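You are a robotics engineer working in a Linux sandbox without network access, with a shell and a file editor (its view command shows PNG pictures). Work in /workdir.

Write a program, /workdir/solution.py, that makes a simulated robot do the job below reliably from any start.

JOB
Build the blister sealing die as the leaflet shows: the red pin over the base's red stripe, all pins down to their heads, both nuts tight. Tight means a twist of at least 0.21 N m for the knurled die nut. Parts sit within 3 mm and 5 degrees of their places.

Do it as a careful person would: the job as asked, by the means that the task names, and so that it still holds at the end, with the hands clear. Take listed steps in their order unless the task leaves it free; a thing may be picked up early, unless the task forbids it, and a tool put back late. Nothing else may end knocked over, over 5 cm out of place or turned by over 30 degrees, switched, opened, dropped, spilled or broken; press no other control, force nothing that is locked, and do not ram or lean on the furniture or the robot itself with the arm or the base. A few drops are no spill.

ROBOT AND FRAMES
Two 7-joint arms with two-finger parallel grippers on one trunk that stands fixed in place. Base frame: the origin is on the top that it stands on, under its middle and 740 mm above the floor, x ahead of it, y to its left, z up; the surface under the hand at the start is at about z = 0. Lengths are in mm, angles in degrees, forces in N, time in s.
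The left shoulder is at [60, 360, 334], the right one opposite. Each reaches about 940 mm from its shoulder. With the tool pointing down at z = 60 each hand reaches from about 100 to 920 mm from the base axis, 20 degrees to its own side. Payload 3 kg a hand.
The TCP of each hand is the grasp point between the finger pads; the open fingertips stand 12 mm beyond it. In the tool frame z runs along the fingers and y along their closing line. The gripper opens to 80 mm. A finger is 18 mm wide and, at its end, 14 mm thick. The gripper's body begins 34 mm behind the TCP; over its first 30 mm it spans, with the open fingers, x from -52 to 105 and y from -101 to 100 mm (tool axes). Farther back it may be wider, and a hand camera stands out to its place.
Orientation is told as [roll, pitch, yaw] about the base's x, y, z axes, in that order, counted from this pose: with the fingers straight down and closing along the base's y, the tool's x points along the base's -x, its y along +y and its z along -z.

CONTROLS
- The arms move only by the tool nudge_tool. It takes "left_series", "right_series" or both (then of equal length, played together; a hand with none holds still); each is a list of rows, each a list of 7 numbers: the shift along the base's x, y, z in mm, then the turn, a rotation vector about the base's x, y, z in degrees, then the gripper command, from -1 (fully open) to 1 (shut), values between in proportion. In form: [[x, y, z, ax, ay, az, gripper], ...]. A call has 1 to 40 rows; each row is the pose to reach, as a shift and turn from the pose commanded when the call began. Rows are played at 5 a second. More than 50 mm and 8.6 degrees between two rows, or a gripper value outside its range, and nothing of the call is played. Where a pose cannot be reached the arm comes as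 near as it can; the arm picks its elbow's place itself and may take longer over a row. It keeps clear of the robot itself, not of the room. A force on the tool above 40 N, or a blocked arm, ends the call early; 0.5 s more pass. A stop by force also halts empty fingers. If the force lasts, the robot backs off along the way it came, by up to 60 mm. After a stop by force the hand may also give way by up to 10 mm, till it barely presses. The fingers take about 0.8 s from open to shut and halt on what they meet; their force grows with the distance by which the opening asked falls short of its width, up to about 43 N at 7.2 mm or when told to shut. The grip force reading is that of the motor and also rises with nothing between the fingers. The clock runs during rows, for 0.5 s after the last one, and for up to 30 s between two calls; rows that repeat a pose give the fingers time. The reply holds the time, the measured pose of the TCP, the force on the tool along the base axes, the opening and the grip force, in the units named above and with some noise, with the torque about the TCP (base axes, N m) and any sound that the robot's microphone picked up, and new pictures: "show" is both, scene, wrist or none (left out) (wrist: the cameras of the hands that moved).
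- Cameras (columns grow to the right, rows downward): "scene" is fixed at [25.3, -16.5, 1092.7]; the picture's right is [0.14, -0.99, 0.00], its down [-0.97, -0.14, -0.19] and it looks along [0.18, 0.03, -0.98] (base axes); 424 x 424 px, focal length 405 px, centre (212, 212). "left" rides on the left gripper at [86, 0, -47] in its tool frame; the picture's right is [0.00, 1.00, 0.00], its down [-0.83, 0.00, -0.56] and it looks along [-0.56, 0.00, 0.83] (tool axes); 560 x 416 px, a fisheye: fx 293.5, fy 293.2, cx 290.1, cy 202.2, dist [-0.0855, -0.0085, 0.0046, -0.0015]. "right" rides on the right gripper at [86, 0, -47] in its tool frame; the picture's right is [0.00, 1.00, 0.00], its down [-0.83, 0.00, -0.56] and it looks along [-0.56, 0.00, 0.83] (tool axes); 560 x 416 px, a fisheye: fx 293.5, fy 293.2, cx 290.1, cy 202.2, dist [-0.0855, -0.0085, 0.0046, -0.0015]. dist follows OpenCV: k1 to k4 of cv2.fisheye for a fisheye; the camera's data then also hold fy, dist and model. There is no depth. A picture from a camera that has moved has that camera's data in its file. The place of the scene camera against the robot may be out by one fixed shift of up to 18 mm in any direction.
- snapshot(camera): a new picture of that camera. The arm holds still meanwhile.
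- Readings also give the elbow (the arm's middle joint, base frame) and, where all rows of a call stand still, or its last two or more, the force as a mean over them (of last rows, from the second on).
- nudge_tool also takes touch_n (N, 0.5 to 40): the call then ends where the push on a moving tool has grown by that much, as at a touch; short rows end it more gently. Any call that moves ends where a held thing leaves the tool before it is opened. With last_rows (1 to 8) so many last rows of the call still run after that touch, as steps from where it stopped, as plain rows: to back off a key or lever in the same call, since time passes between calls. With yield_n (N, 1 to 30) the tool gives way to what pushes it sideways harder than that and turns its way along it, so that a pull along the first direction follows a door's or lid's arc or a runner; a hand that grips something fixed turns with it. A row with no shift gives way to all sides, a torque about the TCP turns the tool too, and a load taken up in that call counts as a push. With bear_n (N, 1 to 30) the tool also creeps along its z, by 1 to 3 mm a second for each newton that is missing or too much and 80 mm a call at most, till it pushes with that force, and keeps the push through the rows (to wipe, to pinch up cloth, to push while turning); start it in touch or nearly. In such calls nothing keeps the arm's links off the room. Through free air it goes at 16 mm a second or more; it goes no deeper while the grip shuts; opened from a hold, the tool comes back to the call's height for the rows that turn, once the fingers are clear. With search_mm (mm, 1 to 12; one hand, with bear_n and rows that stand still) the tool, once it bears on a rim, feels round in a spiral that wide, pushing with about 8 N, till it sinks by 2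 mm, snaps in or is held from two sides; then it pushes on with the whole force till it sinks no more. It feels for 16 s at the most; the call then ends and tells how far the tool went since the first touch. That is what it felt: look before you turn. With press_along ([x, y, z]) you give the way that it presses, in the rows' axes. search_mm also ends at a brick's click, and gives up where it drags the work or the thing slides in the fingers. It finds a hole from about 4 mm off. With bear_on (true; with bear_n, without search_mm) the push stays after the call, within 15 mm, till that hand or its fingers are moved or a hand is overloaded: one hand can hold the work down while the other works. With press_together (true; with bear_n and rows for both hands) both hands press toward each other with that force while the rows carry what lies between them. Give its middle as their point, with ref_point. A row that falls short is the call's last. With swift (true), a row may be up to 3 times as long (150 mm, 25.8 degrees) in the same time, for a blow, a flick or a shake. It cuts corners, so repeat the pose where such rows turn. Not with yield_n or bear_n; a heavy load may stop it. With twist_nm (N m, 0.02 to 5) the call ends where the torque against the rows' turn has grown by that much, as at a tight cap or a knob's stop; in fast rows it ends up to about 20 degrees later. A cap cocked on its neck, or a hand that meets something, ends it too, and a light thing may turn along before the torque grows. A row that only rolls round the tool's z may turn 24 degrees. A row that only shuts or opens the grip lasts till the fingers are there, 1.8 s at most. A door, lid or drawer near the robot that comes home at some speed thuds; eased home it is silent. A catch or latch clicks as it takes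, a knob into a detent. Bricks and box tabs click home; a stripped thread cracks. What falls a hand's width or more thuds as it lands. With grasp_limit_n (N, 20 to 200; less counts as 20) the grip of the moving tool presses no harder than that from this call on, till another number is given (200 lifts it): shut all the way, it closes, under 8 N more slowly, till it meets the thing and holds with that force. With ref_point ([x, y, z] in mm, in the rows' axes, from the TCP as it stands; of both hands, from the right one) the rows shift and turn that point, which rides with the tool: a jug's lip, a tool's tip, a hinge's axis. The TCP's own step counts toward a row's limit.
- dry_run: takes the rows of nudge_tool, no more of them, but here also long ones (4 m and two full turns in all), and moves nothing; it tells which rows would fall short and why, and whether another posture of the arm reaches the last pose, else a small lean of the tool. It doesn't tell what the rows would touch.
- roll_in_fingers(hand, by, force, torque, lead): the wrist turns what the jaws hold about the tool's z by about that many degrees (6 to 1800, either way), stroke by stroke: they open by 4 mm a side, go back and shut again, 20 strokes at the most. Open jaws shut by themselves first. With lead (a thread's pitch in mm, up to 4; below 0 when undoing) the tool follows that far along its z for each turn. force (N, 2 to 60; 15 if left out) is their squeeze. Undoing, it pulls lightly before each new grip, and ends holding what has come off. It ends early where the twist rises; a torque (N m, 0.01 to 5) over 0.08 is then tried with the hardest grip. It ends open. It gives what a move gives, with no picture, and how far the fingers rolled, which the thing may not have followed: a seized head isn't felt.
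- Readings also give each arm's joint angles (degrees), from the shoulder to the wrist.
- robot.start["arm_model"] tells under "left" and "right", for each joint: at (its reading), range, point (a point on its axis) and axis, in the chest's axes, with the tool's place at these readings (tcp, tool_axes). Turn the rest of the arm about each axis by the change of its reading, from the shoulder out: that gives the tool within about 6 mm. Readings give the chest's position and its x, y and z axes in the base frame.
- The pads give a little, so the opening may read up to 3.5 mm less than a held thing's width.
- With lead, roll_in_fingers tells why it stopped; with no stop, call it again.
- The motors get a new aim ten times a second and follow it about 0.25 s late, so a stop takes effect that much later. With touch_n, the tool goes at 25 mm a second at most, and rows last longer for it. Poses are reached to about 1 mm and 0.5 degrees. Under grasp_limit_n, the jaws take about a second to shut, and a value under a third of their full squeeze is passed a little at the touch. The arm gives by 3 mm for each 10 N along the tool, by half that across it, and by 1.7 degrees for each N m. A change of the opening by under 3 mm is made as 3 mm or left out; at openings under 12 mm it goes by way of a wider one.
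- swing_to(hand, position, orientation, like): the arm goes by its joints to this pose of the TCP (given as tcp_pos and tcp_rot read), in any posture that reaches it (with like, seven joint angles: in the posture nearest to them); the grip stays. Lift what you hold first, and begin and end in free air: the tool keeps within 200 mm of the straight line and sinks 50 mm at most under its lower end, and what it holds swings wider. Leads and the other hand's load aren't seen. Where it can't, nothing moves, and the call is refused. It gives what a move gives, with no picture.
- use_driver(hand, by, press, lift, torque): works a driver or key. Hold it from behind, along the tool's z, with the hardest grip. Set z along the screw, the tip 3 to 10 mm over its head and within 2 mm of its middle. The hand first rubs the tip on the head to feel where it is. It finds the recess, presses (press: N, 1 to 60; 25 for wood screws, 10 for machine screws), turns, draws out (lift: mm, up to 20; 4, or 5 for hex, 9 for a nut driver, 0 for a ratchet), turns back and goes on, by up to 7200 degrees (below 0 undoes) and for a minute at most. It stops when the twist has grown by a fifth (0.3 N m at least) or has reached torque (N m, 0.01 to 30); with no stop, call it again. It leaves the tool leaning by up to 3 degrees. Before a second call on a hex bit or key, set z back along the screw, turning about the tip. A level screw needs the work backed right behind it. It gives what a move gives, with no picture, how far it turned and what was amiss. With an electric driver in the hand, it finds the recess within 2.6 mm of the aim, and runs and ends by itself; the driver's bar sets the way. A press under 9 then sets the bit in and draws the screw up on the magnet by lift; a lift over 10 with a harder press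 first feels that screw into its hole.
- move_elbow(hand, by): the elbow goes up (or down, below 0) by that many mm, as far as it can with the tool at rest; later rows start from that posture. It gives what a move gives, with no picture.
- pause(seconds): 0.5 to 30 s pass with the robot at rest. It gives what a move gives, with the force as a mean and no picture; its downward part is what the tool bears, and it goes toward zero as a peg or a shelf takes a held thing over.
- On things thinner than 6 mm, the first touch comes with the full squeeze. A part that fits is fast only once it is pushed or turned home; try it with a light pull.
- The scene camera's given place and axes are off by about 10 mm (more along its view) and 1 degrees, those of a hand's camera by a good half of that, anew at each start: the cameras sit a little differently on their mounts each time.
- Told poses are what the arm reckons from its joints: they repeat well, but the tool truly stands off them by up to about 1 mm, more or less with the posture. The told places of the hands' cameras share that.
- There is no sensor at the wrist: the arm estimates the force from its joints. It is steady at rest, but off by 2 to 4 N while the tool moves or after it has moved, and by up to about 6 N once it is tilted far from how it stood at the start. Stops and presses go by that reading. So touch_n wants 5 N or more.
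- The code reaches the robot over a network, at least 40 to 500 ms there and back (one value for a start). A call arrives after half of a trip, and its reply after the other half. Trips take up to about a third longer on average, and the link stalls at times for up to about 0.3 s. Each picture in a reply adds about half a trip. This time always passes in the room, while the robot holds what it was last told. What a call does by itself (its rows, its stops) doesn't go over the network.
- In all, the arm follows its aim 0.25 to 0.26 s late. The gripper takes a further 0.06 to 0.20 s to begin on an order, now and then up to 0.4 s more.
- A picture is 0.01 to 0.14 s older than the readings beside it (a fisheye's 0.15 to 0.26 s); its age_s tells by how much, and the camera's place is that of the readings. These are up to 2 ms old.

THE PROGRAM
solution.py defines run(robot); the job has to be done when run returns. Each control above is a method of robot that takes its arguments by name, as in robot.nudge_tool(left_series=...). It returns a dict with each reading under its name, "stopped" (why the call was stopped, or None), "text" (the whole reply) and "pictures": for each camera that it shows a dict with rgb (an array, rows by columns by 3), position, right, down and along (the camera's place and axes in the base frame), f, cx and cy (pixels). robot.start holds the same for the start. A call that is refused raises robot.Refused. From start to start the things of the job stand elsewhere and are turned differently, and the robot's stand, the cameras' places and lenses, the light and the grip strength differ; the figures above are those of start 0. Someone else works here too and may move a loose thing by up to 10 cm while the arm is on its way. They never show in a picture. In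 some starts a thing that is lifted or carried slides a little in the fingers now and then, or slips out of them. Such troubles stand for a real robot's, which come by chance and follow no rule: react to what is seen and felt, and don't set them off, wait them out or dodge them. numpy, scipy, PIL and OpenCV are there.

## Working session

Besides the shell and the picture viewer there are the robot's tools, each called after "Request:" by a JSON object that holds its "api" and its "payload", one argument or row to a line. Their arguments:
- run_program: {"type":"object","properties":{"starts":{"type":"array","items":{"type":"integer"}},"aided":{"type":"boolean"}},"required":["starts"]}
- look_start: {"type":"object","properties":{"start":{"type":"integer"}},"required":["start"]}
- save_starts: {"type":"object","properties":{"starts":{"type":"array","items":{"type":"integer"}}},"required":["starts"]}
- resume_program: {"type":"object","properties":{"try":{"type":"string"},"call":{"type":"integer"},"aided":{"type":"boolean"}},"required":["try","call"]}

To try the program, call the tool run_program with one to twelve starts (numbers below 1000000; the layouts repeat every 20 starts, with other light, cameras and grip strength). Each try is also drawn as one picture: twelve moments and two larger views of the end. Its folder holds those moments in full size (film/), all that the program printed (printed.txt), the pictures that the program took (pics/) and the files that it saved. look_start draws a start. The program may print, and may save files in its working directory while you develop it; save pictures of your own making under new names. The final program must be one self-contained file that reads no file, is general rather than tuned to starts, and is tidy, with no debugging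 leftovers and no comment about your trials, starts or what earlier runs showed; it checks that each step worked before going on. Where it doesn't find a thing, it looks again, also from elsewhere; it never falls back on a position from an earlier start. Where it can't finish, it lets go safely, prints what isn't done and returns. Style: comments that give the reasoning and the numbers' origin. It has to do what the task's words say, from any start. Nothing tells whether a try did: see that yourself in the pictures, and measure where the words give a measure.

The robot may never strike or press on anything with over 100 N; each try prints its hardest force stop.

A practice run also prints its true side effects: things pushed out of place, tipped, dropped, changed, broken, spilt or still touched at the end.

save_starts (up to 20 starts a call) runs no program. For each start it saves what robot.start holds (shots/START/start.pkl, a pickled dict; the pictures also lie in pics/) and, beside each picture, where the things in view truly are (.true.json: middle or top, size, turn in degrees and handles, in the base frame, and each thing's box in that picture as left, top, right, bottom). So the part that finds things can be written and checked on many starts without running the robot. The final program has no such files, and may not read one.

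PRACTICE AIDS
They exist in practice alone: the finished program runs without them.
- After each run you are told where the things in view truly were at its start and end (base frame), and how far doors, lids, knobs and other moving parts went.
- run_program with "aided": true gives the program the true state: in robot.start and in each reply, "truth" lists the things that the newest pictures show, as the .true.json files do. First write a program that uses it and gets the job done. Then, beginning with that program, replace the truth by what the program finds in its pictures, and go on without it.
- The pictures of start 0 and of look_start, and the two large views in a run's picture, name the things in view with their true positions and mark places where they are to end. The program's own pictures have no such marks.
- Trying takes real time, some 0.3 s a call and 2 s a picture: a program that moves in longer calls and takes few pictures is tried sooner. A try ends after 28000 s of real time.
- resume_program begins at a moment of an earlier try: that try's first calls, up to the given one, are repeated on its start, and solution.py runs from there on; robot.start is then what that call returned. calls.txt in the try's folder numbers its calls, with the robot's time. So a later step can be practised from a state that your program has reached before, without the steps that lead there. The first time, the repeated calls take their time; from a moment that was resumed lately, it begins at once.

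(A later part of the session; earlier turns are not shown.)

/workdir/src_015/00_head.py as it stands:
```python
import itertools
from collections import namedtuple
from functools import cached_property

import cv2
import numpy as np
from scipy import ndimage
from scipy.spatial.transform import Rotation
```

```bash
cd /workdir && cat src/00_head.py src/10_geom.py src/20_view.py src/30_shapes.py
```

```text
import contextlib
import itertools
import re
from collections import namedtuple
from functools import cached_property

import cv2
import numpy as np
from scipy import ndimage
from scipy.spatial.transform import Rotation

# ------------------------------------------------------------------ geometry

UP = np.array([0.0, 0.0, 1.0])
TOOL_DOWN = np.diag([-1.0, 1.0, -1.0])     # the tool's axes at roll = pitch = yaw = 0


def vec(*parts):
    return np.hstack(parts).astype(float)


def unit(v):
    v = np.asarray(v, float)
    return v / np.maximum(np.linalg.norm(v, axis=-1, keepdims=True), 1e-9)


def length(v):
    return float(np.linalg.norm(v))


def turn(axis, degrees):
    return Rotation.from_rotvec(unit(axis) * np.radians(degrees)).as_matrix()


def turn_between(a, b):
    """Rotation vector (degrees, base axes) that takes orientation a to orientation b."""
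    return Rotation.from_matrix(b @ a.T).as_rotvec(degrees=True)


def angle(a, b):
    return float(np.degrees(np.arccos(np.clip(unit(a) @ unit(b), -1, 1))))


def shortest_turn(a, b):
    """The smallest rotation that takes direction a to direction b."""
    axis = np.cross(a, b)
    if length(axis) < 1e-6:
        axis = np.cross(a, [0.3, 0.9, 0.1])
    return turn(axis, angle(a, b))


def tool(yaw=0.0, pitch=0.0, roll=0.0):
    return Rotation.from_euler("xyz", [roll, pitch, yaw], degrees=True).as_matrix() @ TOOL_DOWN


def bearing(v):
    return float(np.degrees(np.arctan2(v[1], v[0])))


class Pose:
    """A rigid placement: position p and axes R."""

    def __init__(self, p, R=None):
        self.p = np.array(p, float)
        self.R = np.eye(3) if R is None else np.array(R, float)

    def __matmul__(self, other):
        return Pose(self.R @ other.p + self.p, self.R @ other.R)

    def inverse(self):
        return Pose(-self.R.T @ self.p, self.R.T)

    def apply(self, points):
        return np.asarray(points, float) @ self.R.T + self.p

    def local(self, points):
        return (np.asarray(points, float) - self.p) @ self.R

    def shifted(self, shift):
        return Pose(self.p + shift, self.R)

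    def raised(self, dz):
        return self.shifted(dz * UP)

    def nudged(self, six):
        """Shifted by six[:3] and turned about its own origin by six[3:] (degrees, base axes)."""
        return Pose(self.p + six[:3], Rotation.from_rotvec(six[3:], degrees=True).as_matrix() @ self.R)

    @property
    def axis(self):
        return self.R[:, 2]

    @property
    def tilt(self):
        return angle(self.axis, UP)


def box_corners(low, high):
    return np.array(list(itertools.product(*zip(low, high))), float)


# ------------------------------------------------------------------ pictures

TIP = 12.5          # the fingertips beyond the TCP (12 by the data sheet, plus the pads' rim)
TABLE_TINT = np.array([-0.27, -0.19, 4.8])      # the green top, before a camera's cast of up to 0.07


class View:
    """A hand camera's picture, with the camera's place corrected by its hand's calibration."""

    def __init__(self, picture, tool_pose, opening, mount_error):
        self.rgb = np.asarray(picture["rgb"])
        self.image = cv2.GaussianBlur(self.rgb.astype(np.float32), (0, 0), 0.6)
        axes = np.column_stack([picture["right"], picture["down"], picture["along"]])
        self.told = Pose(picture["position"], Rotation.from_matrix(axes).as_matrix())
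        self.focal = vec(picture["f"], picture.get("fy", picture["f"]))
        self.centre = vec(picture["cx"], picture["cy"])
        self.dist = np.asarray(picture["dist"], float)
        self.tool, self.opening = tool_pose, opening
        self._likeness = None, None
        self.correct(mount_error)

    def correct(self, mount_error):
        self.camera = self.told @ Pose(np.zeros(3)).nudged(mount_error)
        for stale in ("free", "edges", "roundness"):
            self.__dict__.pop(stale, None)

    def _bend(self, theta):
        k, t2 = self.dist, theta * theta
        return 1 + t2 * (k[0] + t2 * (k[1] + t2 * (k[2] + t2 * k[3])))

    def project(self, points, camera=None):
        d = (camera or self.camera).local(points)
        r = np.hypot(d[..., 0], d[..., 1]) + 1e-9
        theta = np.minimum(np.arctan2(r, d[..., 2]), 1.45)     # past the lens's rim in any case
        return d[..., :2] * (theta * self._bend(theta) / r)[..., None] * self.focal + self.centre

    @cached_property
    def free(self):
        """Mask of the pixels that show the room: not the lens's dark rim, the palm or the fingers."""
        mask = np.zeros(self.rgb.shape[:2], np.uint8)
        cv2.circle(mask, tuple(int(c) for c in self.centre), int(0.94 * self.focal[0]), 1, -1)
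        palm = np.array([[24, y, -33] for y in range(-110, 111, 10)], float)
        edge = self.project(self.tool.apply(palm))
        cv2.fillPoly(mask, [np.int32(np.vstack([edge, [[900, 900], [-300, 900]]]))], 0)
        for side in (-1, 1):
            y = self.opening / 2
            for low, high in (((-10, y - 0.5, -9), (10, y + 15.5, TIP + 1)),
                              ((-12, y + 5, -36), (12, y + 29, -7))):
                corners = self.project(self.tool.apply(box_corners(low, high) * [1, side, 1]))
                cv2.fillConvexPoly(mask, cv2.convexHull(np.int32(corners)), 0)
        return cv2.erode(mask, np.ones((5, 5), np.uint8), borderValue=0)

    def sees(self, pixels):
        return sample(self.free, pixels, cv2.INTER_NEAREST) > 0

    @cached_property
    def tints(self):
        """log R/G, log B/G and log brightness, less the table's: free of colour cast and exposure."""
        logs = np.log(self.image + 6)       # the offset keeps the grain of black things from counting as colour
        tints = np.dstack([logs[..., 0] - logs[..., 1], logs[..., 2] - logs[..., 1], logs.mean(2)])
        some, table = tints[::4, ::4][self.free[::4, ::4] > 0], TABLE_TINT
        for _ in range(3):
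            alike = some[np.linalg.norm(some[:, :2] - table[:2], axis=1) < 0.12]
            if len(alike) > 200:
                table = np.median(alike, 0)
        return tints - np.float32(table)

    def likeness(self, kind):
        """How like the kind's colour each pixel is, from 0 to 1."""
        if self._likeness[0] is not kind:
            off = np.square(np.square((self.tints - np.float32(kind.tint)) / np.float32(kind.spread)))
            self._likeness = kind, np.exp(-0.5 * (off @ np.ones(3, np.float32)))
        return self._likeness[1]

    @cached_property
    def edges(self):
        """Each pixel's edge direction as a doubled-angle vector, of length near 1 on a clear edge."""
        image = 16 * np.sqrt(self.image)       # the root lifts the edges of dark things
        dx, dy = (cv2.Sobel(image, -1, *order) / 8 for order in ((1, 0), (0, 1)))
        xx, yy, xy = ((a * b).sum(2) for a, b in ((dx, dx), (dy, dy), (dx, dy)))
        return np.float32(np.dstack([xx - yy, 2 * xy]) * (self.free / (xx + yy + 36))[..., None])

    @cached_property
    def roundness(self):
        """High where edges of all directions lie close together, as round a small part."""
        amount, net = (cv2.GaussianBlur(np.float32(e), (0, 0), 7) for e in (np.linalg.norm(self.edges, axis=2), self.edges))
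        return amount - np.linalg.norm(net, axis=2)


def sample(image, pixels, mode=cv2.INTER_LINEAR):
    """The image's values at an array of (column, row) places; zero outside."""
    pixels = np.asarray(pixels, np.float32)
    flat = pixels.reshape(-1, 2)
    padded = np.vstack([flat, np.zeros((1000 - len(flat) % 1000, 2), np.float32)])    # remap limits the sides
    values = cv2.remap(image, padded.reshape(-1, 1000, 2), None, mode)
    return values.reshape(len(padded), -1)[:len(flat)].reshape(pixels.shape[:-1] + image.shape[2:])


def edge_strength(view, pixels, normals, offsets):
    """Colour change per pixel across each outline point, at even offsets along its normal."""
    step = offsets[1] - offsets[0]
    span = np.r_[offsets[0] - step, offsets, offsets[-1] + step]
    along = normals[:, ::-1] * [1, -1]
    line = pixels[:, None] + normals[:, None] * span[None, :, None]
    colour = sum(sample(view.image, line + s * along[:, None]) for s in (-0.8, 0, 0.8)) / 3
    return np.linalg.norm(colour[:, 2:] - colour[:, :-2], axis=2) / (2 * step)


def outline_in(view, shape, pose):
    """The shape's outline points that are in view: points (shape's frame), pixels, normals."""
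    points, tangents = shape.outline(pose.local(view.camera.p))
    pixels = view.project(pose.apply(points))
    along = unit(view.project(pose.apply(points + 0.2 * tangents)) - pixels)
    seen = view.sees(pixels)
    return points[seen], pixels[seen], (along[:, ::-1] * [1, -1])[seen]


def match_edges(view, shape, pose, reach):
    """For each outline point, the best colour edge within reach pixels across it."""
    points, pixels, normals = outline_in(view, shape, pose)
    offsets = np.arange(-reach - 0.5, reach + 0.6, 0.5)
    strength = edge_strength(view, pixels, normals, offsets)
    inner = strength[:, 1:-1]
    peak = (inner >= strength[:, :-2]) & (inner > strength[:, 2:])
    # The root keeps a glint nearby from outbidding a fainter edge at the expected place.
    merit = peak * np.sqrt(inner) * np.exp(-0.5 * (offsets[1:-1] / (0.8 * reach)) ** 2)
    best = merit.argmax(1) + 1
    rows = np.arange(len(points))
    before, top, after = (strength[rows, best + k] for k in (-1, 0, 1))
    shift = offsets[best] + 0.25 * (before - after) / np.minimum(before - 2 * top + after, -1e-6)
    weight = (merit.max(1, initial=0) > 0) * np.clip((top - 2.0) / 8.0, 0, 1)     # grain gives about 2
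    return points, pixels + normals * np.clip(shift, -reach, reach)[:, None], normals, weight


def robust_solve(residuals, start, spread, weight, scale):
    """Gauss-Newton with Cauchy weights; spread is each unknown's prior about zero (0 holds it)."""
    x, free = np.array(start, float), np.flatnonzero(spread)
    for _ in range(3):
        r = residuals(x)
        J = np.column_stack([(residuals(x + 0.01 * np.eye(len(x))[i]) - r) / 0.01 for i in free])
        # Neighbouring outline points err together, so each counts as good to a whole pixel.
        w = weight / (1 + (r / scale) ** 2)
        prior = 1 / spread[free] ** 2
        x[free] -= np.linalg.solve(J.T @ (J * w[:, None]) + np.diag(prior), J.T @ (w * r) + prior * x[free])
    return x


def refine(views, shape, pose, spread, reaches=(4, 2.5, 1.5, 1.5), axes=np.eye(3)):
    """Fit the shape's outline to the views; gives the pose and the share of it that lies on edges.

    spread tells how far it may shift along, and turn about, these axes through its middle."""
    spread, x = np.array(spread, float), np.zeros(6)
    centred, back = pose @ Pose(shape.middle), Pose(-shape.middle)

    def moved(six):
        return centred.nudged(vec(axes @ six[:3], axes @ six[3:])) @ back

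    for reach in reaches:
        matches = [match_edges(v, shape, moved(x), reach) for v in views]
        weight = np.concatenate([m[3] for m in matches])
        if len(weight) < 12:
            return pose, 0.0

        def residuals(six):
            trial = moved(six)
            return np.concatenate([((v.project(trial.apply(points)) - target) * normals).sum(1)
                                   for v, (points, target, normals, _) in zip(views, matches)])

        x = robust_solve(residuals, x, spread, weight, 0.3 * reach)
    return moved(x), float(np.mean(np.sqrt(weight) * (np.abs(residuals(x)) < 0.8)))


# ------------------------------------------------------------------ the parts' shapes
# Plates and base: x runs along the part toward the red pin's end, y across, z = 0 on the top face.

def rectangle(half_x, half_y, centre=(0, 0), step=4.0):
    """Points round a rectangle, clear of its corners, and their outward normals."""
    points, normals = [], []
    for n in ((1, 0), (-1, 0), (0, 1), (0, -1)):
        out, run = (half_x, half_y) if n[0] else (half_y, half_x)
        for s in np.linspace(2 - run, run - 2, max(2, int(2 * run / step))):
            points.append(vec(centre, 0) + out * vec(n, 0) + s * vec(-n[1], n[0], 0))
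            normals.append(vec(n, 0))
    return np.array(points), np.array(normals)


def circle(count):
    a = np.arange(count) * 2 * np.pi / count
    return np.column_stack([np.cos(a), np.sin(a), np.zeros(count)])


def shell(low, high, step):
    """Points on the faces of a box."""
    sides = [np.linspace(a, b, int(np.ceil((b - a) / step)) + 1) for a, b in zip(low, high)]
    points = np.array(list(itertools.product(*sides)))
    return points[((points == low) | (points == high)).any(1)]


class Slab:
    """A flat thing: the edges of its top face, and its bulk as (half length, half width, top) blocks."""

    middle = np.zeros(3)

    def __init__(self, rims, blocks, prints=()):
        edges = rims + list(prints)
        self.points, self.normals = (np.vstack([edge[k] for edge in edges]) for k in (0, 1))
        self.printed = np.arange(len(self.points)) >= sum(len(p) for p, _ in rims)
        self.blocks, self.half = blocks, np.array(blocks[0][:2])
        self.skin = rectangle(*(self.half - 8), step=20)[0]       # where its colour shows
        self.bulk = shell(vec(-self.half, -10), vec(self.half, 0), 15)

    def outline(self, eye):
        # Where the wall below a rim shows, rim and wall are alike in colour; those rims are left out.
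        keep = self.printed | ((unit(eye - self.points) * self.normals).sum(1) < 0.03)
        return self.points[keep], np.cross(UP, self.normals[keep])

    def tops(self, pose, x, y):
        """The height of the thing over these places; later blocks replace earlier ones."""
        plane = pose.p[2] - ((x - pose.p[0]) * pose.axis[0] + (y - pose.p[1]) * pose.axis[1]) / pose.axis[2]
        local = np.abs(pose.local(np.dstack([x, y, plane])))
        tops = np.full(x.shape, -np.inf)
        for half_x, half_y, top in self.blocks:
            tops[(local[..., 0] <= half_x) & (local[..., 1] <= half_y)] = top
        return plane + tops


class Tent(Slab):
    """The leaflet, from the middle of its foot: x along the foot, y away from the reader."""

    HALF, LEAN, HEIGHT, DEPTH = 210.0, 141.0, 265.0, 200.0

    def __init__(self):
        run, rise = np.arange(-206, 207, 6.0)[:, None], np.arange(0.02, 0.9, 0.02)[:, None]
        slope = vec(0, self.LEAN, self.HEIGHT)
        lines = [(run * [1, 0, 0], vec(1, 0, 0))] + [(rise * slope + [s * self.HALF, 0, 0], unit(slope)) for s in (-1, 1)]
        self.points = np.vstack([p for p, _ in lines])
        self.tangents = np.vstack([np.tile(t, (len(p), 1)) for p, t in lines])
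        self.half = vec(self.HALF, self.DEPTH)

    def outline(self, eye):
        return self.points, self.tangents

    def tops(self, pose, x, y):
        along, back, _ = pose.local(np.dstack([x, y, 0 * x])).transpose(2, 0, 1)
        margin = 5      # paper may bow
        inside = (np.abs(along) < self.HALF + margin) & (back > -margin) & (back < self.DEPTH + margin)
        return np.where(inside, np.minimum((back + margin) / self.LEAN, 1) * (self.HEIGHT + margin), -np.inf)


# All sizes were measured in rectified hand-camera pictures and checked by touch.
BASE_TOP, STAND_TOP, TRAY_TOP, RACK_TOP = 12.0, 16.0, 12.0, 30.0
STUD_X, STRIPE_X = 118.0, 70.8
BRASS_HOLES = [(-40.0, 44.0), (40.0, 44.0), (0.0, -44.0)]
RED_HOLE = (72.0, 0.0)
STUD_HOLES = [(-STUD_X, 0.0), (STUD_X, 0.0)]
HOLE_R = 4.5
PLATE_HALF, WINDOW_HALF = (135.0, 56.0), (60.0, 19.0)
WEB_Y = (PLATE_HALF[1] + WINDOW_HALF[1]) / 2


def plate_shape():
    window, inward = rectangle(*WINDOW_HALF, step=3.0)
    ring = circle(24)
    holes = [(vec(c, 0) + HOLE_R * ring, -ring) for c in BRASS_HOLES + STUD_HOLES + [RED_HOLE]]
    return Slab([rectangle(*PLATE_HALF), (window, -inward)] + holes, [(*PLATE_HALF, 0), (*WINDOW_HALF, -np.inf)])


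PLATE = plate_shape()
BASE = Slab([rectangle(139.3, 59.3)], [(140, 60, 0), (165, 13, 0)], [rectangle(8, 50, (STRIPE_X, 0))])
STAND = Slab([rectangle(99, 51)], [(99, 51, 0), (86, 52, -13)])
TRAY = Slab([rectangle(120, 40)], [(120, 40, 0), (115, 36, -8)])
RACK = Slab([rectangle(88, 16)], [(89, 17, 0)])
LEAFLET = Tent()


class Turned:
    """A part of round section: its profile as (height, radius) from foot to top, and its bore."""

    def __init__(self, profile, bore=0.0):
        self.z, self.r = np.array(profile, float).T
        self.bore = bore
        self.height, self.radius = self.z[-1], self.r.max()
        self.half, self.middle = vec(self.height, self.radius), self.height / 2 * UP
        self.skin = np.vstack([circle(6) * 0.65 * self.radius + share * self.height * UP for share in (0.65, 0.9)])
        self.bulk = np.vstack([circle(8) * r + z * UP for z, r in profile])
        slope = unit(np.column_stack([np.diff(self.z), -np.diff(self.r)]))
        self.faces = np.vstack([[0, -1], slope, [0, 1]])      # outward (radial, axial) normals

    def outline(self, eye):
        ring = circle(int(16 + 3 * self.radius))
        around = np.cross(UP, ring)
        points, tangents = [], []
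        for k, (z, r) in enumerate(zip(self.z, self.r)):
            rim = ring * r + z * UP
            facing = [((ring * nr + nz * UP) * (eye - rim)).sum(1) > 0 for nr, nz in self.faces[k:k + 2]]
            keep = facing[0] != facing[1]
            if k in (0, len(self.z) - 1) and facing[k > 0][0] and self.bore:      # an end face shows
                keep[:] = True
                points.append(ring[::2] * self.bore + z * UP)
                tangents.append(around[::2])
            points.append(rim[keep])
            tangents.append(around[keep])
        for k, (nr, nz) in enumerate(self.faces[1:-1]):
            cosine = (self.r[k] * nr - nz * (eye[2] - self.z[k])) / max(nr * np.hypot(*eye[:2]), 1e-6)
            if abs(cosine) < 1:
                share = np.arange(0.5, self.z[k + 1] - self.z[k], 1.0)[:, None] / (self.z[k + 1] - self.z[k])
                for side in (-1, 1):
                    a = np.arctan2(eye[1], eye[0]) + side * np.arccos(cosine)
                    out = np.array([np.cos(a), np.sin(a), 0])
                    low, high = (out * self.r[i] + self.z[i] * UP for i in (k, k + 1))
                    points.append(low + share * (high - low))
                    tangents.append(unit(high - low) + 0 * share)
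        points, tangents = np.vstack(points), np.vstack(tangents)
        # Leave out what the part itself hides.
        way = points[:, None] + unit(eye - points)[:, None] * np.arange(1.0, 28, 2.0)[:, None]
        inside = np.hypot(way[..., 0], way[..., 1]) < np.interp(way[..., 2], self.z, self.r, 0, 0) - 0.15
        keep = ~inside.any(1)
        return points[keep], tangents[keep]

    def resting(self, axis):
        """Its pose with the axis so, its middle over the origin and its lowest point at z = 0."""
        axis = unit(axis)
        lowest = (self.z * axis[2] - self.r * np.hypot(*axis[:2])).min()
        return Pose(vec(-axis[:2] * self.height / 2, -lowest), shortest_turn(UP, axis))

    def tops(self, pose, x, y):
        tops = np.full(x.shape, -np.inf)
        for z in np.linspace(self.z[0], self.height, 9):
            centre, r = pose.apply(z * UP), np.interp(z, self.z, self.r)
            near = np.hypot(x - centre[0], y - centre[1]) <= r + 0.5
            tops[near] = np.maximum(tops[near], centre[2] + r * np.hypot(*pose.axis[:2]))
        return tops


PIN = Turned([(0, 2.0), (4.5, 3.8), (18, 3.8), (18.01, 6.0), (33.5, 6.0), (36, 4.5)])
SPACER = Turned([(0, 11.0), (28, 11.0)], bore=5.3)
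NUT = Turned([(0, 9.0), (4.5, 9.0), (4.51, 15.0), (16, 15.0)], bore=4.05)
STUD = Turned([(0, 4.0), (53, 4.0), (54, 3.0)])


class Kind:
    """A sort of thing: its shape, and its tint (see View.tints) with the spread that light gives it."""

    def __init__(self, name, shape, tint=None, spread=(0.1, 0.1, 0.5)):
        self.name, self.shape, self.tint, self.spread = name, shape, tint, np.array(spread)


class Part(Kind):
    """A kind that is handled: the jaws take it across this width, on the band between two heights of its
    axis (of a plate: of the web beside its window), with the TCP at the height hold if there is room."""

    def __init__(self, name, shape, tint, spread, width, band, hold):
        super().__init__(name, shape, tint, spread)
        self.width, self.band, self.hold = width, band, hold

    def span(self, held):
        """Its size between the jaws when held so; a turned part that is hemmed in may be taken askew or by its ends."""
        return self.shape.height if end_on(held) else self.width + round(20 * np.tan(np.arcsin(abs(held.axis[1]))))


def end_on(held):
    return abs(held.axis[1]) > 0.9


BLUE_BASE = Kind("base", BASE, (0.0, 0.42, 0.1), (0.16, 0.16, 0.9))
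GREY_TRAY = Kind("tray", TRAY, (0.26, 0.19, -0.45), (0.1, 0.1, 0.55))
WHITE_RACK = Kind("rack", RACK, (0.28, 0.15, 0.55), (0.1, 0.1, 0.4))
PAPER = Kind("leaflet", LEAFLET, (0.3, 0.12, 0.4), (0.13, 0.13, 0.45))
WOODEN_STAND, STEEL_STUD = Kind("stand", STAND), Kind("stud", STUD)
# The holds leave the fingertips just above what the seated part rests on.
CAVITY_PLATE = Part("cavity plate", PLATE, (0.56, 0.0, -0.15), (0.2, 0.16, 0.8), 37, (-10, 0), 0.5)
GASKET = Part("gasket", PLATE, (0.75, -0.3, 0.1), (0.17, 0.14, 0.8), 37, (-5, 0), 6)
DIE_SPACER = Part("spacer", SPACER, (0.26, 0.17, 0.0), (0.14, 0.13, 1.0), 22, (0, 28), 26)
DIE_NUT = Part("nut", NUT, (0.27, 0.21, -1.4), (0.16, 0.16, 0.8), 30, (4.5, 16), 16)
BRASS_PIN = Part("brass pin", PIN, (0.37, -0.43, -0.25), (0.19, 0.19, 1.1), 12, (18.5, 34), 33.5)
RED_PIN = Part("red pin", PIN, (1.25, 0.08, -0.35), (0.45, 0.22, 1.1), 12, (18.5, 34), 33.5)
```

```bash
cd /workdir && cat src/40_calib.py src/42_room.py src/44_find.py
```

```text
def calibrate(views, base):
    """The camera's error on its mount (shift, turn) and the base's pose, from views all round it."""
    spread = vec([6] * 3, [0.7] * 3, 20, 20, 1.0, 0, 0, 5)     # mount errors as the data sheet tells
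    x = np.zeros(12)
    for reach in (18, 12, 8, 5, 3, 2, 1.5):
        for view in views:
            view.correct(x[:6])
        matches = [match_edges(v, BASE, base.nudged(x[6:]), reach) for v in views]

        def residuals(x):
            pose, error = base.nudged(x[6:]), Pose(np.zeros(3)).nudged(x[:6])
            return np.concatenate([((v.project(pose.apply(points), v.told @ error) - target) * normals).sum(1)
                                   for v, (points, target, normals, _) in zip(views, matches)])

        x = robust_solve(residuals, x, spread, np.concatenate([m[3] for m in matches]), 0.3 * reach)
    return x[:6], base.nudged(x[6:]), float(np.mean(np.abs(residuals(x)) < 0.8))


# ------------------------------------------------------------------ the room as a height map

class Thing:
    def __init__(self, kind, pose):
        self.kind, self.pose = kind, pose

    @property
    def middle(self):
        return self.pose.apply(self.kind.shape.middle)


def grid_over(low, high, step):
    return np.meshgrid(np.arange(low[0], high[0], step), np.arange(low[1], high[1], step), indexing="ij")


def placed(points, poses):
    """The points of a rigid thing at each of these poses."""
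    axes, origins = np.float32([pose.R.T for pose in poses]), np.float32([pose.p for pose in poses])
    return np.float32(points) @ axes + origins[:, None]


class Heights:
    """The top of these things over the table, in cells of 2 mm. Whatever is clear of it can rise straight up."""

    LOW, HIGH, STEP = vec(-100, -800), vec(900, 800), 2.0
    X, Y = grid_over(LOW, HIGH, STEP)

    def __init__(self, things, least=0.0):
        self.z = np.full(self.X.shape, least, np.float32)
        self._grown = {0: self.z}
        for thing in things:
            reach = length(thing.kind.shape.half) + 20
            (a, b), (c, d) = (self.cells(thing.pose.p + s * reach) for s in (-1, 1))
            part = np.s_[a:c + 1, b:d + 1]
            self.z[part] = np.maximum(self.z[part], thing.kind.shape.tops(thing.pose, self.X[part], self.Y[part]))

    def cells(self, points):
        cells = np.rint((points[..., :2] - np.float32(self.LOW)) / self.STEP).astype(np.int32)
        return tuple(np.clip(cells[..., k], 0, self.z.shape[k] - 1) for k in (0, 1))

    def under(self, points, margin=0):
        """The greatest height within the margin round each point."""
        if margin not in self._grown:
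            size = 2 * int(margin / self.STEP) + 1
            self._grown[margin] = cv2.dilate(self.z, cv2.getStructuringElement(cv2.MORPH_ELLIPSE, (size, size)))
        return self._grown[margin][self.cells(points)]

    def gaps(self, clouds, margin=0):
        """How far each cloud of points may sink before it touches; below zero, how far it must rise."""
        return (clouds[..., 2] - self.under(clouds, margin)).min(-1)

    def shows(self, eye, points):
        """Which of the points can be seen from the eye."""
        shown = np.ones(points.shape[:-1], bool)
        for share in np.linspace(0.2, 0.9, 14) ** 2:
            way = points + share * (eye - points)
            shown &= way[..., 2] > self.under(way) - 2
        return shown


# ------------------------------------------------------------------ finding things in pictures

WORK_LOW, WORK_HIGH = (-30, -750), (720, 700)       # where the arms can work
ROBOT_FRONT = 250       # the arms' feet and shoulders, seen against the table, stay behind this x


def vantage(view, points):
    """How good the view is for these points: the nearer and the steeper, the better."""
    sight = view.camera.p - points
    distance = np.linalg.norm(sight, axis=-1)
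    return (sight[..., 2] / distance) ** 2 * 300 / distance


def best_views(views, point, count):
    seeing = [view for view in views if view.sees(view.project(point[None]))[0]] or views
    return sorted(seeing, key=lambda view: -vantage(view, point))[:count]


class Plan:
    """The level plane at height z, pieced together from pictures: each place mostly from its best view."""

    STEP = 4.0

    def __init__(self, views, z, heights, draped=False):
        x, y = grid_over(WORK_LOW, WORK_HIGH, self.STEP)
        self.views, self.points = views, np.dstack([x, y, z + 0 * x])
        if draped:
            self.points[..., 2] = np.clip(heights.under(self.points) + 8, z, 70)
        self.pixels = [np.float32(view.project(self.points)) for view in views]
        weights = np.float32([view.sees(pixels) * heights.shows(view.camera.p, self.points)
                              * vantage(view, self.points) ** 4 for view, pixels in zip(views, self.pixels)])
        self.weights = weights / (weights.sum(0) + 1e-7)

    def cell(self, point):
        return tuple(np.clip(np.rint((point[:2] - WORK_LOW) / self.STEP).astype(int), 0, np.subtract(self.points.shape[:2], 1)))

    def of(self, measure):
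        return np.float32(sum(weight * sample(measure(view), pixels)
                              for view, pixels, weight in zip(self.views, self.pixels, self.weights)))


def rough_slabs(views, kind, z, heights, half, yaws):
    """For each yaw, the best place for a rectangle of the kind's colour with another colour round it:
    (score, pose), best first."""
    step, rim = Plan.STEP, 14.0
    plan = Plan(views, z, heights)
    like = plan.of(lambda view: view.likeness(kind))
    if kind is PAPER:       # the robot is white as well
        like *= plan.points[..., 0] > ROBOT_FRONT
    reach = step * np.ceil(length(half + rim) / step)
    x, y = grid_over((-reach, -reach), (reach + 1, reach + 1), step)
    found = []
    for yaw in yaws:
        local = Pose(np.zeros(3), turn(UP, yaw)).local(np.dstack([x, y, 0 * x]))[..., :2]
        outside = (np.abs(local) - half).max(-1)
        inner, ring = outside < 0, (outside > 0) & (outside < rim)
        if kind is PAPER:       # the strip at its foot goes on toward the back
            ring &= local[..., 1] < 0
        score = cv2.filter2D(like, -1, np.float32(inner / inner.sum() - ring / ring.sum()),
                             borderType=cv2.BORDER_CONSTANT)
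        cell = np.unravel_index(score.argmax(), score.shape)
        found.append((float(score[cell]), Pose(plan.points[cell], turn(UP, yaw))))
    return sorted(found, key=lambda entry: -entry[0])


WIDE_REACHES = (12, 8, 5, 3, 2, 1.5)


def find_leaflet(views, known):
    """The leaflet, which faces the robot: its pose or None. Its white foot and the known poses give guesses,
    its edges decide."""
    half = vec(Tent.HALF, 30)
    feet = [pose @ Pose([0, -half[1], 0]) for _, pose in
            rough_slabs(views, PAPER, 0, Heights([]), half, range(-135, -44, 3))[:8]]
    fits = [refine(views, LEAFLET, foot, (15, 15, 0, 0, 0, 4), (20, 15) + WIDE_REACHES) for foot in feet + known]
    pose, quality = max(fits, key=lambda fit: fit[1])
    return pose if quality > 0.48 else None


def both_ways(pose):
    return [pose, pose @ Pose(np.zeros(3), turn(UP, 180))]


def find_slab(views, kind, z, heights, least_quality=0.25):
    """A flat thing whose top is at z: its pose or None. In full view its edges fit with 0.55 or more."""
    score, pose = rough_slabs(views, kind, z, heights, kind.shape.half, range(-180, 0, 3))[0]
    fits = [refine(best_views(views, pose.p, 3), kind.shape, way, (10, 10, 0, 0, 0, 3), WIDE_REACHES)
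            for way in both_ways(pose)]
    pose, quality = max(fits, key=lambda fit: fit[1])
    return pose if score > 0.4 and quality > least_quality else None


def find_base(views, heights):
    """The die's base, with its x toward the red stripe: its pose or None."""
    def redness(pose):
        stripe = pose.apply([[STRIPE_X, y, 0] for y in range(-40, 41, 10)])
        return sum(sample(view.likeness(RED_PIN), view.project(stripe)).sum() for view in views)

    pose = find_slab(views, BLUE_BASE, BASE_TOP, heights)
    return pose and max(both_ways(pose), key=redness)


def find_plate(views, kind, heights):
    """A plate on its stand, or wherever and however tilted it has come to lie: its pose or None."""
    _, rough = best_of(rough_slabs(views, kind, z - kind.band[0], heights, PLATE.half, range(-180, 0, 3))[0]
                       for z in (STAND_TOP, 50))        # 50 is the height of the cavity plate's top in the die
    views = best_views(views, rough.p, 4)
    score, pose = fit_plate(views, kind, rough)
    if score < 0.7:
        x, y, z = np.meshgrid(*2 * [np.arange(-30, 31, 6)], np.arange(5, 70, 12) - rough.p[2])
        shifts, guesses = np.column_stack([x.ravel(), y.ravel(), z.ravel()]), []
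        for angles in itertools.product(range(-40, 41, 10), range(-24, 25, 8), (-6, 0, 6)):
            tilted = rough @ Pose(np.zeros(3), Rotation.from_euler("xyz", angles, degrees=True).as_matrix())
            scores = sum(face_score(view, kind, tilted, shifts) for view in views)
            guesses.append((scores.max(), tilted.shifted(shifts[scores.argmax()])))
        guesses.sort(key=lambda guess: -guess[0])
        score, pose = best_of([(score, pose)] + [fit_plate(views, kind, guess) for _, guess in guesses[:6]])
    return pose if score > 0.35 else None


def near_any(thing, others):
    reach = thing.kind.shape.half[1] + 12
    return any(other.kind is thing.kind and length((other.middle - thing.middle)[:2]) < reach for other in others)


def project_shifted(view, places, shifts):
    """The places' pixels for each of these small shifts."""
    start = view.project(places)
    slopes = np.array([view.project(places + step) - start for step in np.eye(3)])
    return np.float32(start) + np.tensordot(np.float32(shifts), np.float32(slopes), 1)


def colour_share(view, kind, places, shifts):
    """For each shift of the places, how much of the kind's colour the picture has there."""
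    pixels = project_shifted(view, places, shifts)
    seen = view.sees(pixels)
    return (sample(view.likeness(kind), pixels) * seen).sum(1) / np.maximum(seen.sum(1), 1)


def face_score(view, kind, pose, shifts):
    """For each shift of a plate, how well its colour fills its face and ends at its rims."""
    inside, outside = (np.vstack([rectangle(*np.add(PLATE_HALF, off), step=25)[0],
                                  rectangle(*np.subtract(WINDOW_HALF, off), step=25)[0]]) for off in (-6, 8))
    return colour_share(view, kind, pose.apply(inside), shifts) - colour_share(view, kind, pose.apply(outside), shifts)


def outline_score(view, kind, pose, shifts):
    """For each shift of the pose, how well outline and colour fit the picture (0 to 1)."""
    points, _, normals = outline_in(view, kind.shape, pose)
    if len(points) < 20:
        return np.zeros(len(shifts))
    doubled = np.column_stack([normals[:, 0] ** 2 - normals[:, 1] ** 2, 2 * normals[:, 0] * normals[:, 1]])
    edges = sample(view.edges, project_shifted(view, pose.apply(points), shifts))
    edge = edges.reshape(len(shifts), -1) @ np.float32(doubled).ravel() / len(points)
    return np.maximum(edge, 0) * (0.2 + 0.8 * colour_share(view, kind, pose.apply(kind.shape.skin), shifts))


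def agreed_score(views, kind, pose, shifts=np.zeros((1, 3))):
    """The mean of the two best views' scores: two must agree, while a third may have the part hidden."""
    return np.sort([outline_score(view, kind, pose, shifts) for view in views], 0)[-2:].mean(0)


def scored_fit(views, kind, pose, spread, **options):
    pose, quality = refine(views, kind.shape, pose, spread, **options)
    return float(np.sqrt(agreed_score(views, kind, pose)[0] * quality)), pose


def best_of(scored):
    return max(scored, key=lambda entry: entry[0])


def climb(views, kind, pose, pivots, lifts):
    """The best fitting pose that small turns about these axes and small shifts lead to from this one."""
    steps, best = (-3, -1.5, 0, 1.5, 3), 0.0
    shifts = np.array(list(itertools.product(steps, steps, lifts)))
    for _ in range(5):
        middle = pose.apply(kind.shape.middle)
        trials = [pose] + [Pose(middle, turn(pivot, degrees)) @ pose.shifted(-middle) for pivot in pivots for degrees in (-8, 8)]
        scores = np.array([agreed_score(views, kind, trial, shifts) for trial in trials])
        if scores.max() < best + 0.01:
            break
        trial, shift = np.unravel_index(scores.argmax(), scores.shape)
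        best, pose = scores.max(), trials[trial].shifted(shifts[shift])
    return pose


def fit_turned(views, kind, floor, centre, radius, step):
    """The part of this kind near the centre, in whatever posture it rests: (score, pose)."""
    around = floor.under(centre + np.vstack([0 * UP, 10 * circle(8), 22 * circle(8)]))
    # It rests on what is there, on the lowest floor round about or, since the die is hollow, on the base.
    levels = [around[0], around.min(), BASE_TOP if around.max() > 45 else around[0]]
    levels = {round(level / 3): level for level in levels}.values()
    x, y = grid_over((-radius, -radius), (radius + 0.1, radius + 0.1), step)
    shifts = np.column_stack([x.ravel(), y.ravel(), 0 * x.ravel()])

    def rough(axes, count):
        found = []
        for axis, level in itertools.product(axes, levels):
            pose = kind.shape.resting(axis).shifted(vec(centre[:2], level))
            scores = agreed_score(views, kind, pose, shifts)
            found.append((scores.max(), pose.shifted(shifts[scores.argmax()])))
        return [pose for _, pose in sorted(found, key=lambda entry: -entry[0])[:count]]

    def fitted(pose, odds, spread):
        score, pose = scored_fit(views, kind, pose, spread)
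        return odds * score, pose

    # The freer a fit is, the better it looks by chance; so the odds go down from standing to lying to leaning.
    fits = [fitted(pose, 1, (3, 3, 0.7, 0, 0, 0)) for pose in rough([UP], 2)]
    if best_of(fits)[0] < 0.7:
        lying = rough(circle(16)[:8] if kind.shape is SPACER else [*circle(16), -UP], 3)
        fits += [fitted(climb(views, kind, pose, [UP], [0]), 0.95, (3, 3, 0.7, 0, 0, 8)) for pose in lying]
        if 0.2 < best_of(fits)[0] < 0.6:
            odds = 0.85 if np.ptp(around) > 3 else 0.7       # with or without an edge to lean on
            fits += [fitted(climb(views, kind, pose, [UP, np.cross(UP, pose.axis + 1e-6)], (-3, 0, 3)), odds, (3, 3, 2, 12, 12, 12))
                     for pose in lying[:1] + rough([*(circle(10) + UP), *(circle(10) - 0.6 * UP)], 2)]
    return best_of(fits)


def fit_plate(views, kind, guess):
    """The plate near this pose, either way round: (score, pose)."""
    return best_of(scored_fit(views, kind, way, (8, 8, 5, 3, 3, 3), reaches=WIDE_REACHES) for way in both_ways(guess))


def fit_held(view, kind, held):
    """The part's pose in the fingers, where it can only have slid along the pads and turned between them."""
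    axes, expected = view.tool.R, view.tool @ held
    if kind.shape is PLATE and expected.local(view.camera.p)[2] < 12:       # seen edge-on, it tells nothing
        return held
    x, y, z = np.meshgrid(np.arange(-12, 12.1), np.arange(-1.5, 1.6, 0.75), np.arange(-12, 12.1))
    slides = np.column_stack([x.ravel(), y.ravel(), z.ravel()])      # across the pads, by the tool's own error
    small = slides[np.abs(slides).max(1) < 2] @ axes.T
    pose = expected.shifted(small[outline_score(view, kind, expected, small).argmax()])
    still = scored_fit([view], kind, pose, (1, 0.4, 1, 0.3, 1.5, 0.3), axes=axes)
    rough = []
    for swing in np.arange(-10, 10.1) * (1.5 if kind.shape is PLATE else 3):
        pose = view.tool @ Pose(np.zeros(3), turn([0, 1, 0], swing)) @ held
        # One view tells depth poorly, so of poses that look alike the least slide is taken.
        scores = outline_score(view, kind, pose, slides @ axes.T) / (1 + (slides ** 2).sum(1) / 300 + (swing / 35) ** 2)
        rough.append((scores.max(), pose.shifted(axes @ slides[scores.argmax()])))
    slid = scored_fit([view], kind, best_of(rough)[1], (3, 0.4, 3, 0.3, 4, 0.3), axes=axes)
    if slid[0] > max(1.15 * still[0], 0.4):
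        return view.tool.inverse() @ slid[1]
    # Without a slide, the picture and the reckoning from the grasp are about equally good.
    return between(held, view.tool.inverse() @ still[1], 0.5) if still[0] > 0.4 else held


def fit_seated(views, kind, seat, depth):
    """The part on its stud or in its hole, at the seat or up to depth above it: (score, pose)."""
    x, y, z = np.meshgrid(*2 * [np.arange(-1.6, 1.7, 0.8)], np.arange(-1, depth + 0.1))     # the fits have play
    shifts = np.column_stack([x.ravel(), y.ravel(), z.ravel()])
    scores = agreed_score(views, kind, seat, shifts) * np.where(shifts[:, 2] > 1, 0.85, 1)
    pose = seat.shifted(shifts[scores.argmax()])
    if kind.shape is PLATE:
        return scored_fit(views, kind, pose, (2, 2, 4, 2, 2, 1), reaches=WIDE_REACHES)
    return scored_fit(views, kind, pose, (0.5, 0.5, 1.5, 1, 1, 0))


def find_turned(plan, kind, floor, searched, wanted):
    """Where parts of the kind may be, within the plan's searched cells: (score, thing), best first.
    The search ends early once as many as are wanted have been seen clearly."""
    def promise(view):
        like, radius = view.likeness(kind), kind.shape.radius * view.focal[0] / view.camera.p[2]
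        spot, around = (cv2.GaussianBlur(like, (0, 0), size * radius) for size in (0.6, 2.7))
        return view.roundness * (spot - 0.6 * around)

    level = plan.of(promise) * searched
    peaks = np.argwhere((level == ndimage.maximum_filter(level, 7)) & (level > 0.004))
    kept = []
    for i, j in sorted(peaks, key=lambda p: -level[tuple(p)])[:20]:
        centre = plan.points[i, j]
        seeing = [v for v in plan.views if floor.shows(v.camera.p, vec(centre[:2], floor.under(centre) + 20))]
        views = best_views(seeing or plan.views, centre, 3)
        score, pose = fit_turned(views, kind, floor, centre, 18, 2.0)
        thing = Thing(kind, pose)
        # One view tells no depth; and the corners of rack and clamps look like a part sunk into them.
        if len(views) < 2 or thing.middle[2] < floor.under(thing.middle) < 45:
            score *= 0.7
        if score > 0.22 and searched[plan.cell(thing.middle)]:
            ranked, kept = sorted(kept + [(score, thing)], key=lambda entry: -entry[0]), []
            for entry in ranked:
                if not near_any(entry[1], [other for _, other in kept]):
                    kept.append(entry)
        if sum(score > 0.6 for score, _ in kept) >= wanted:
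            break
    return kept
```

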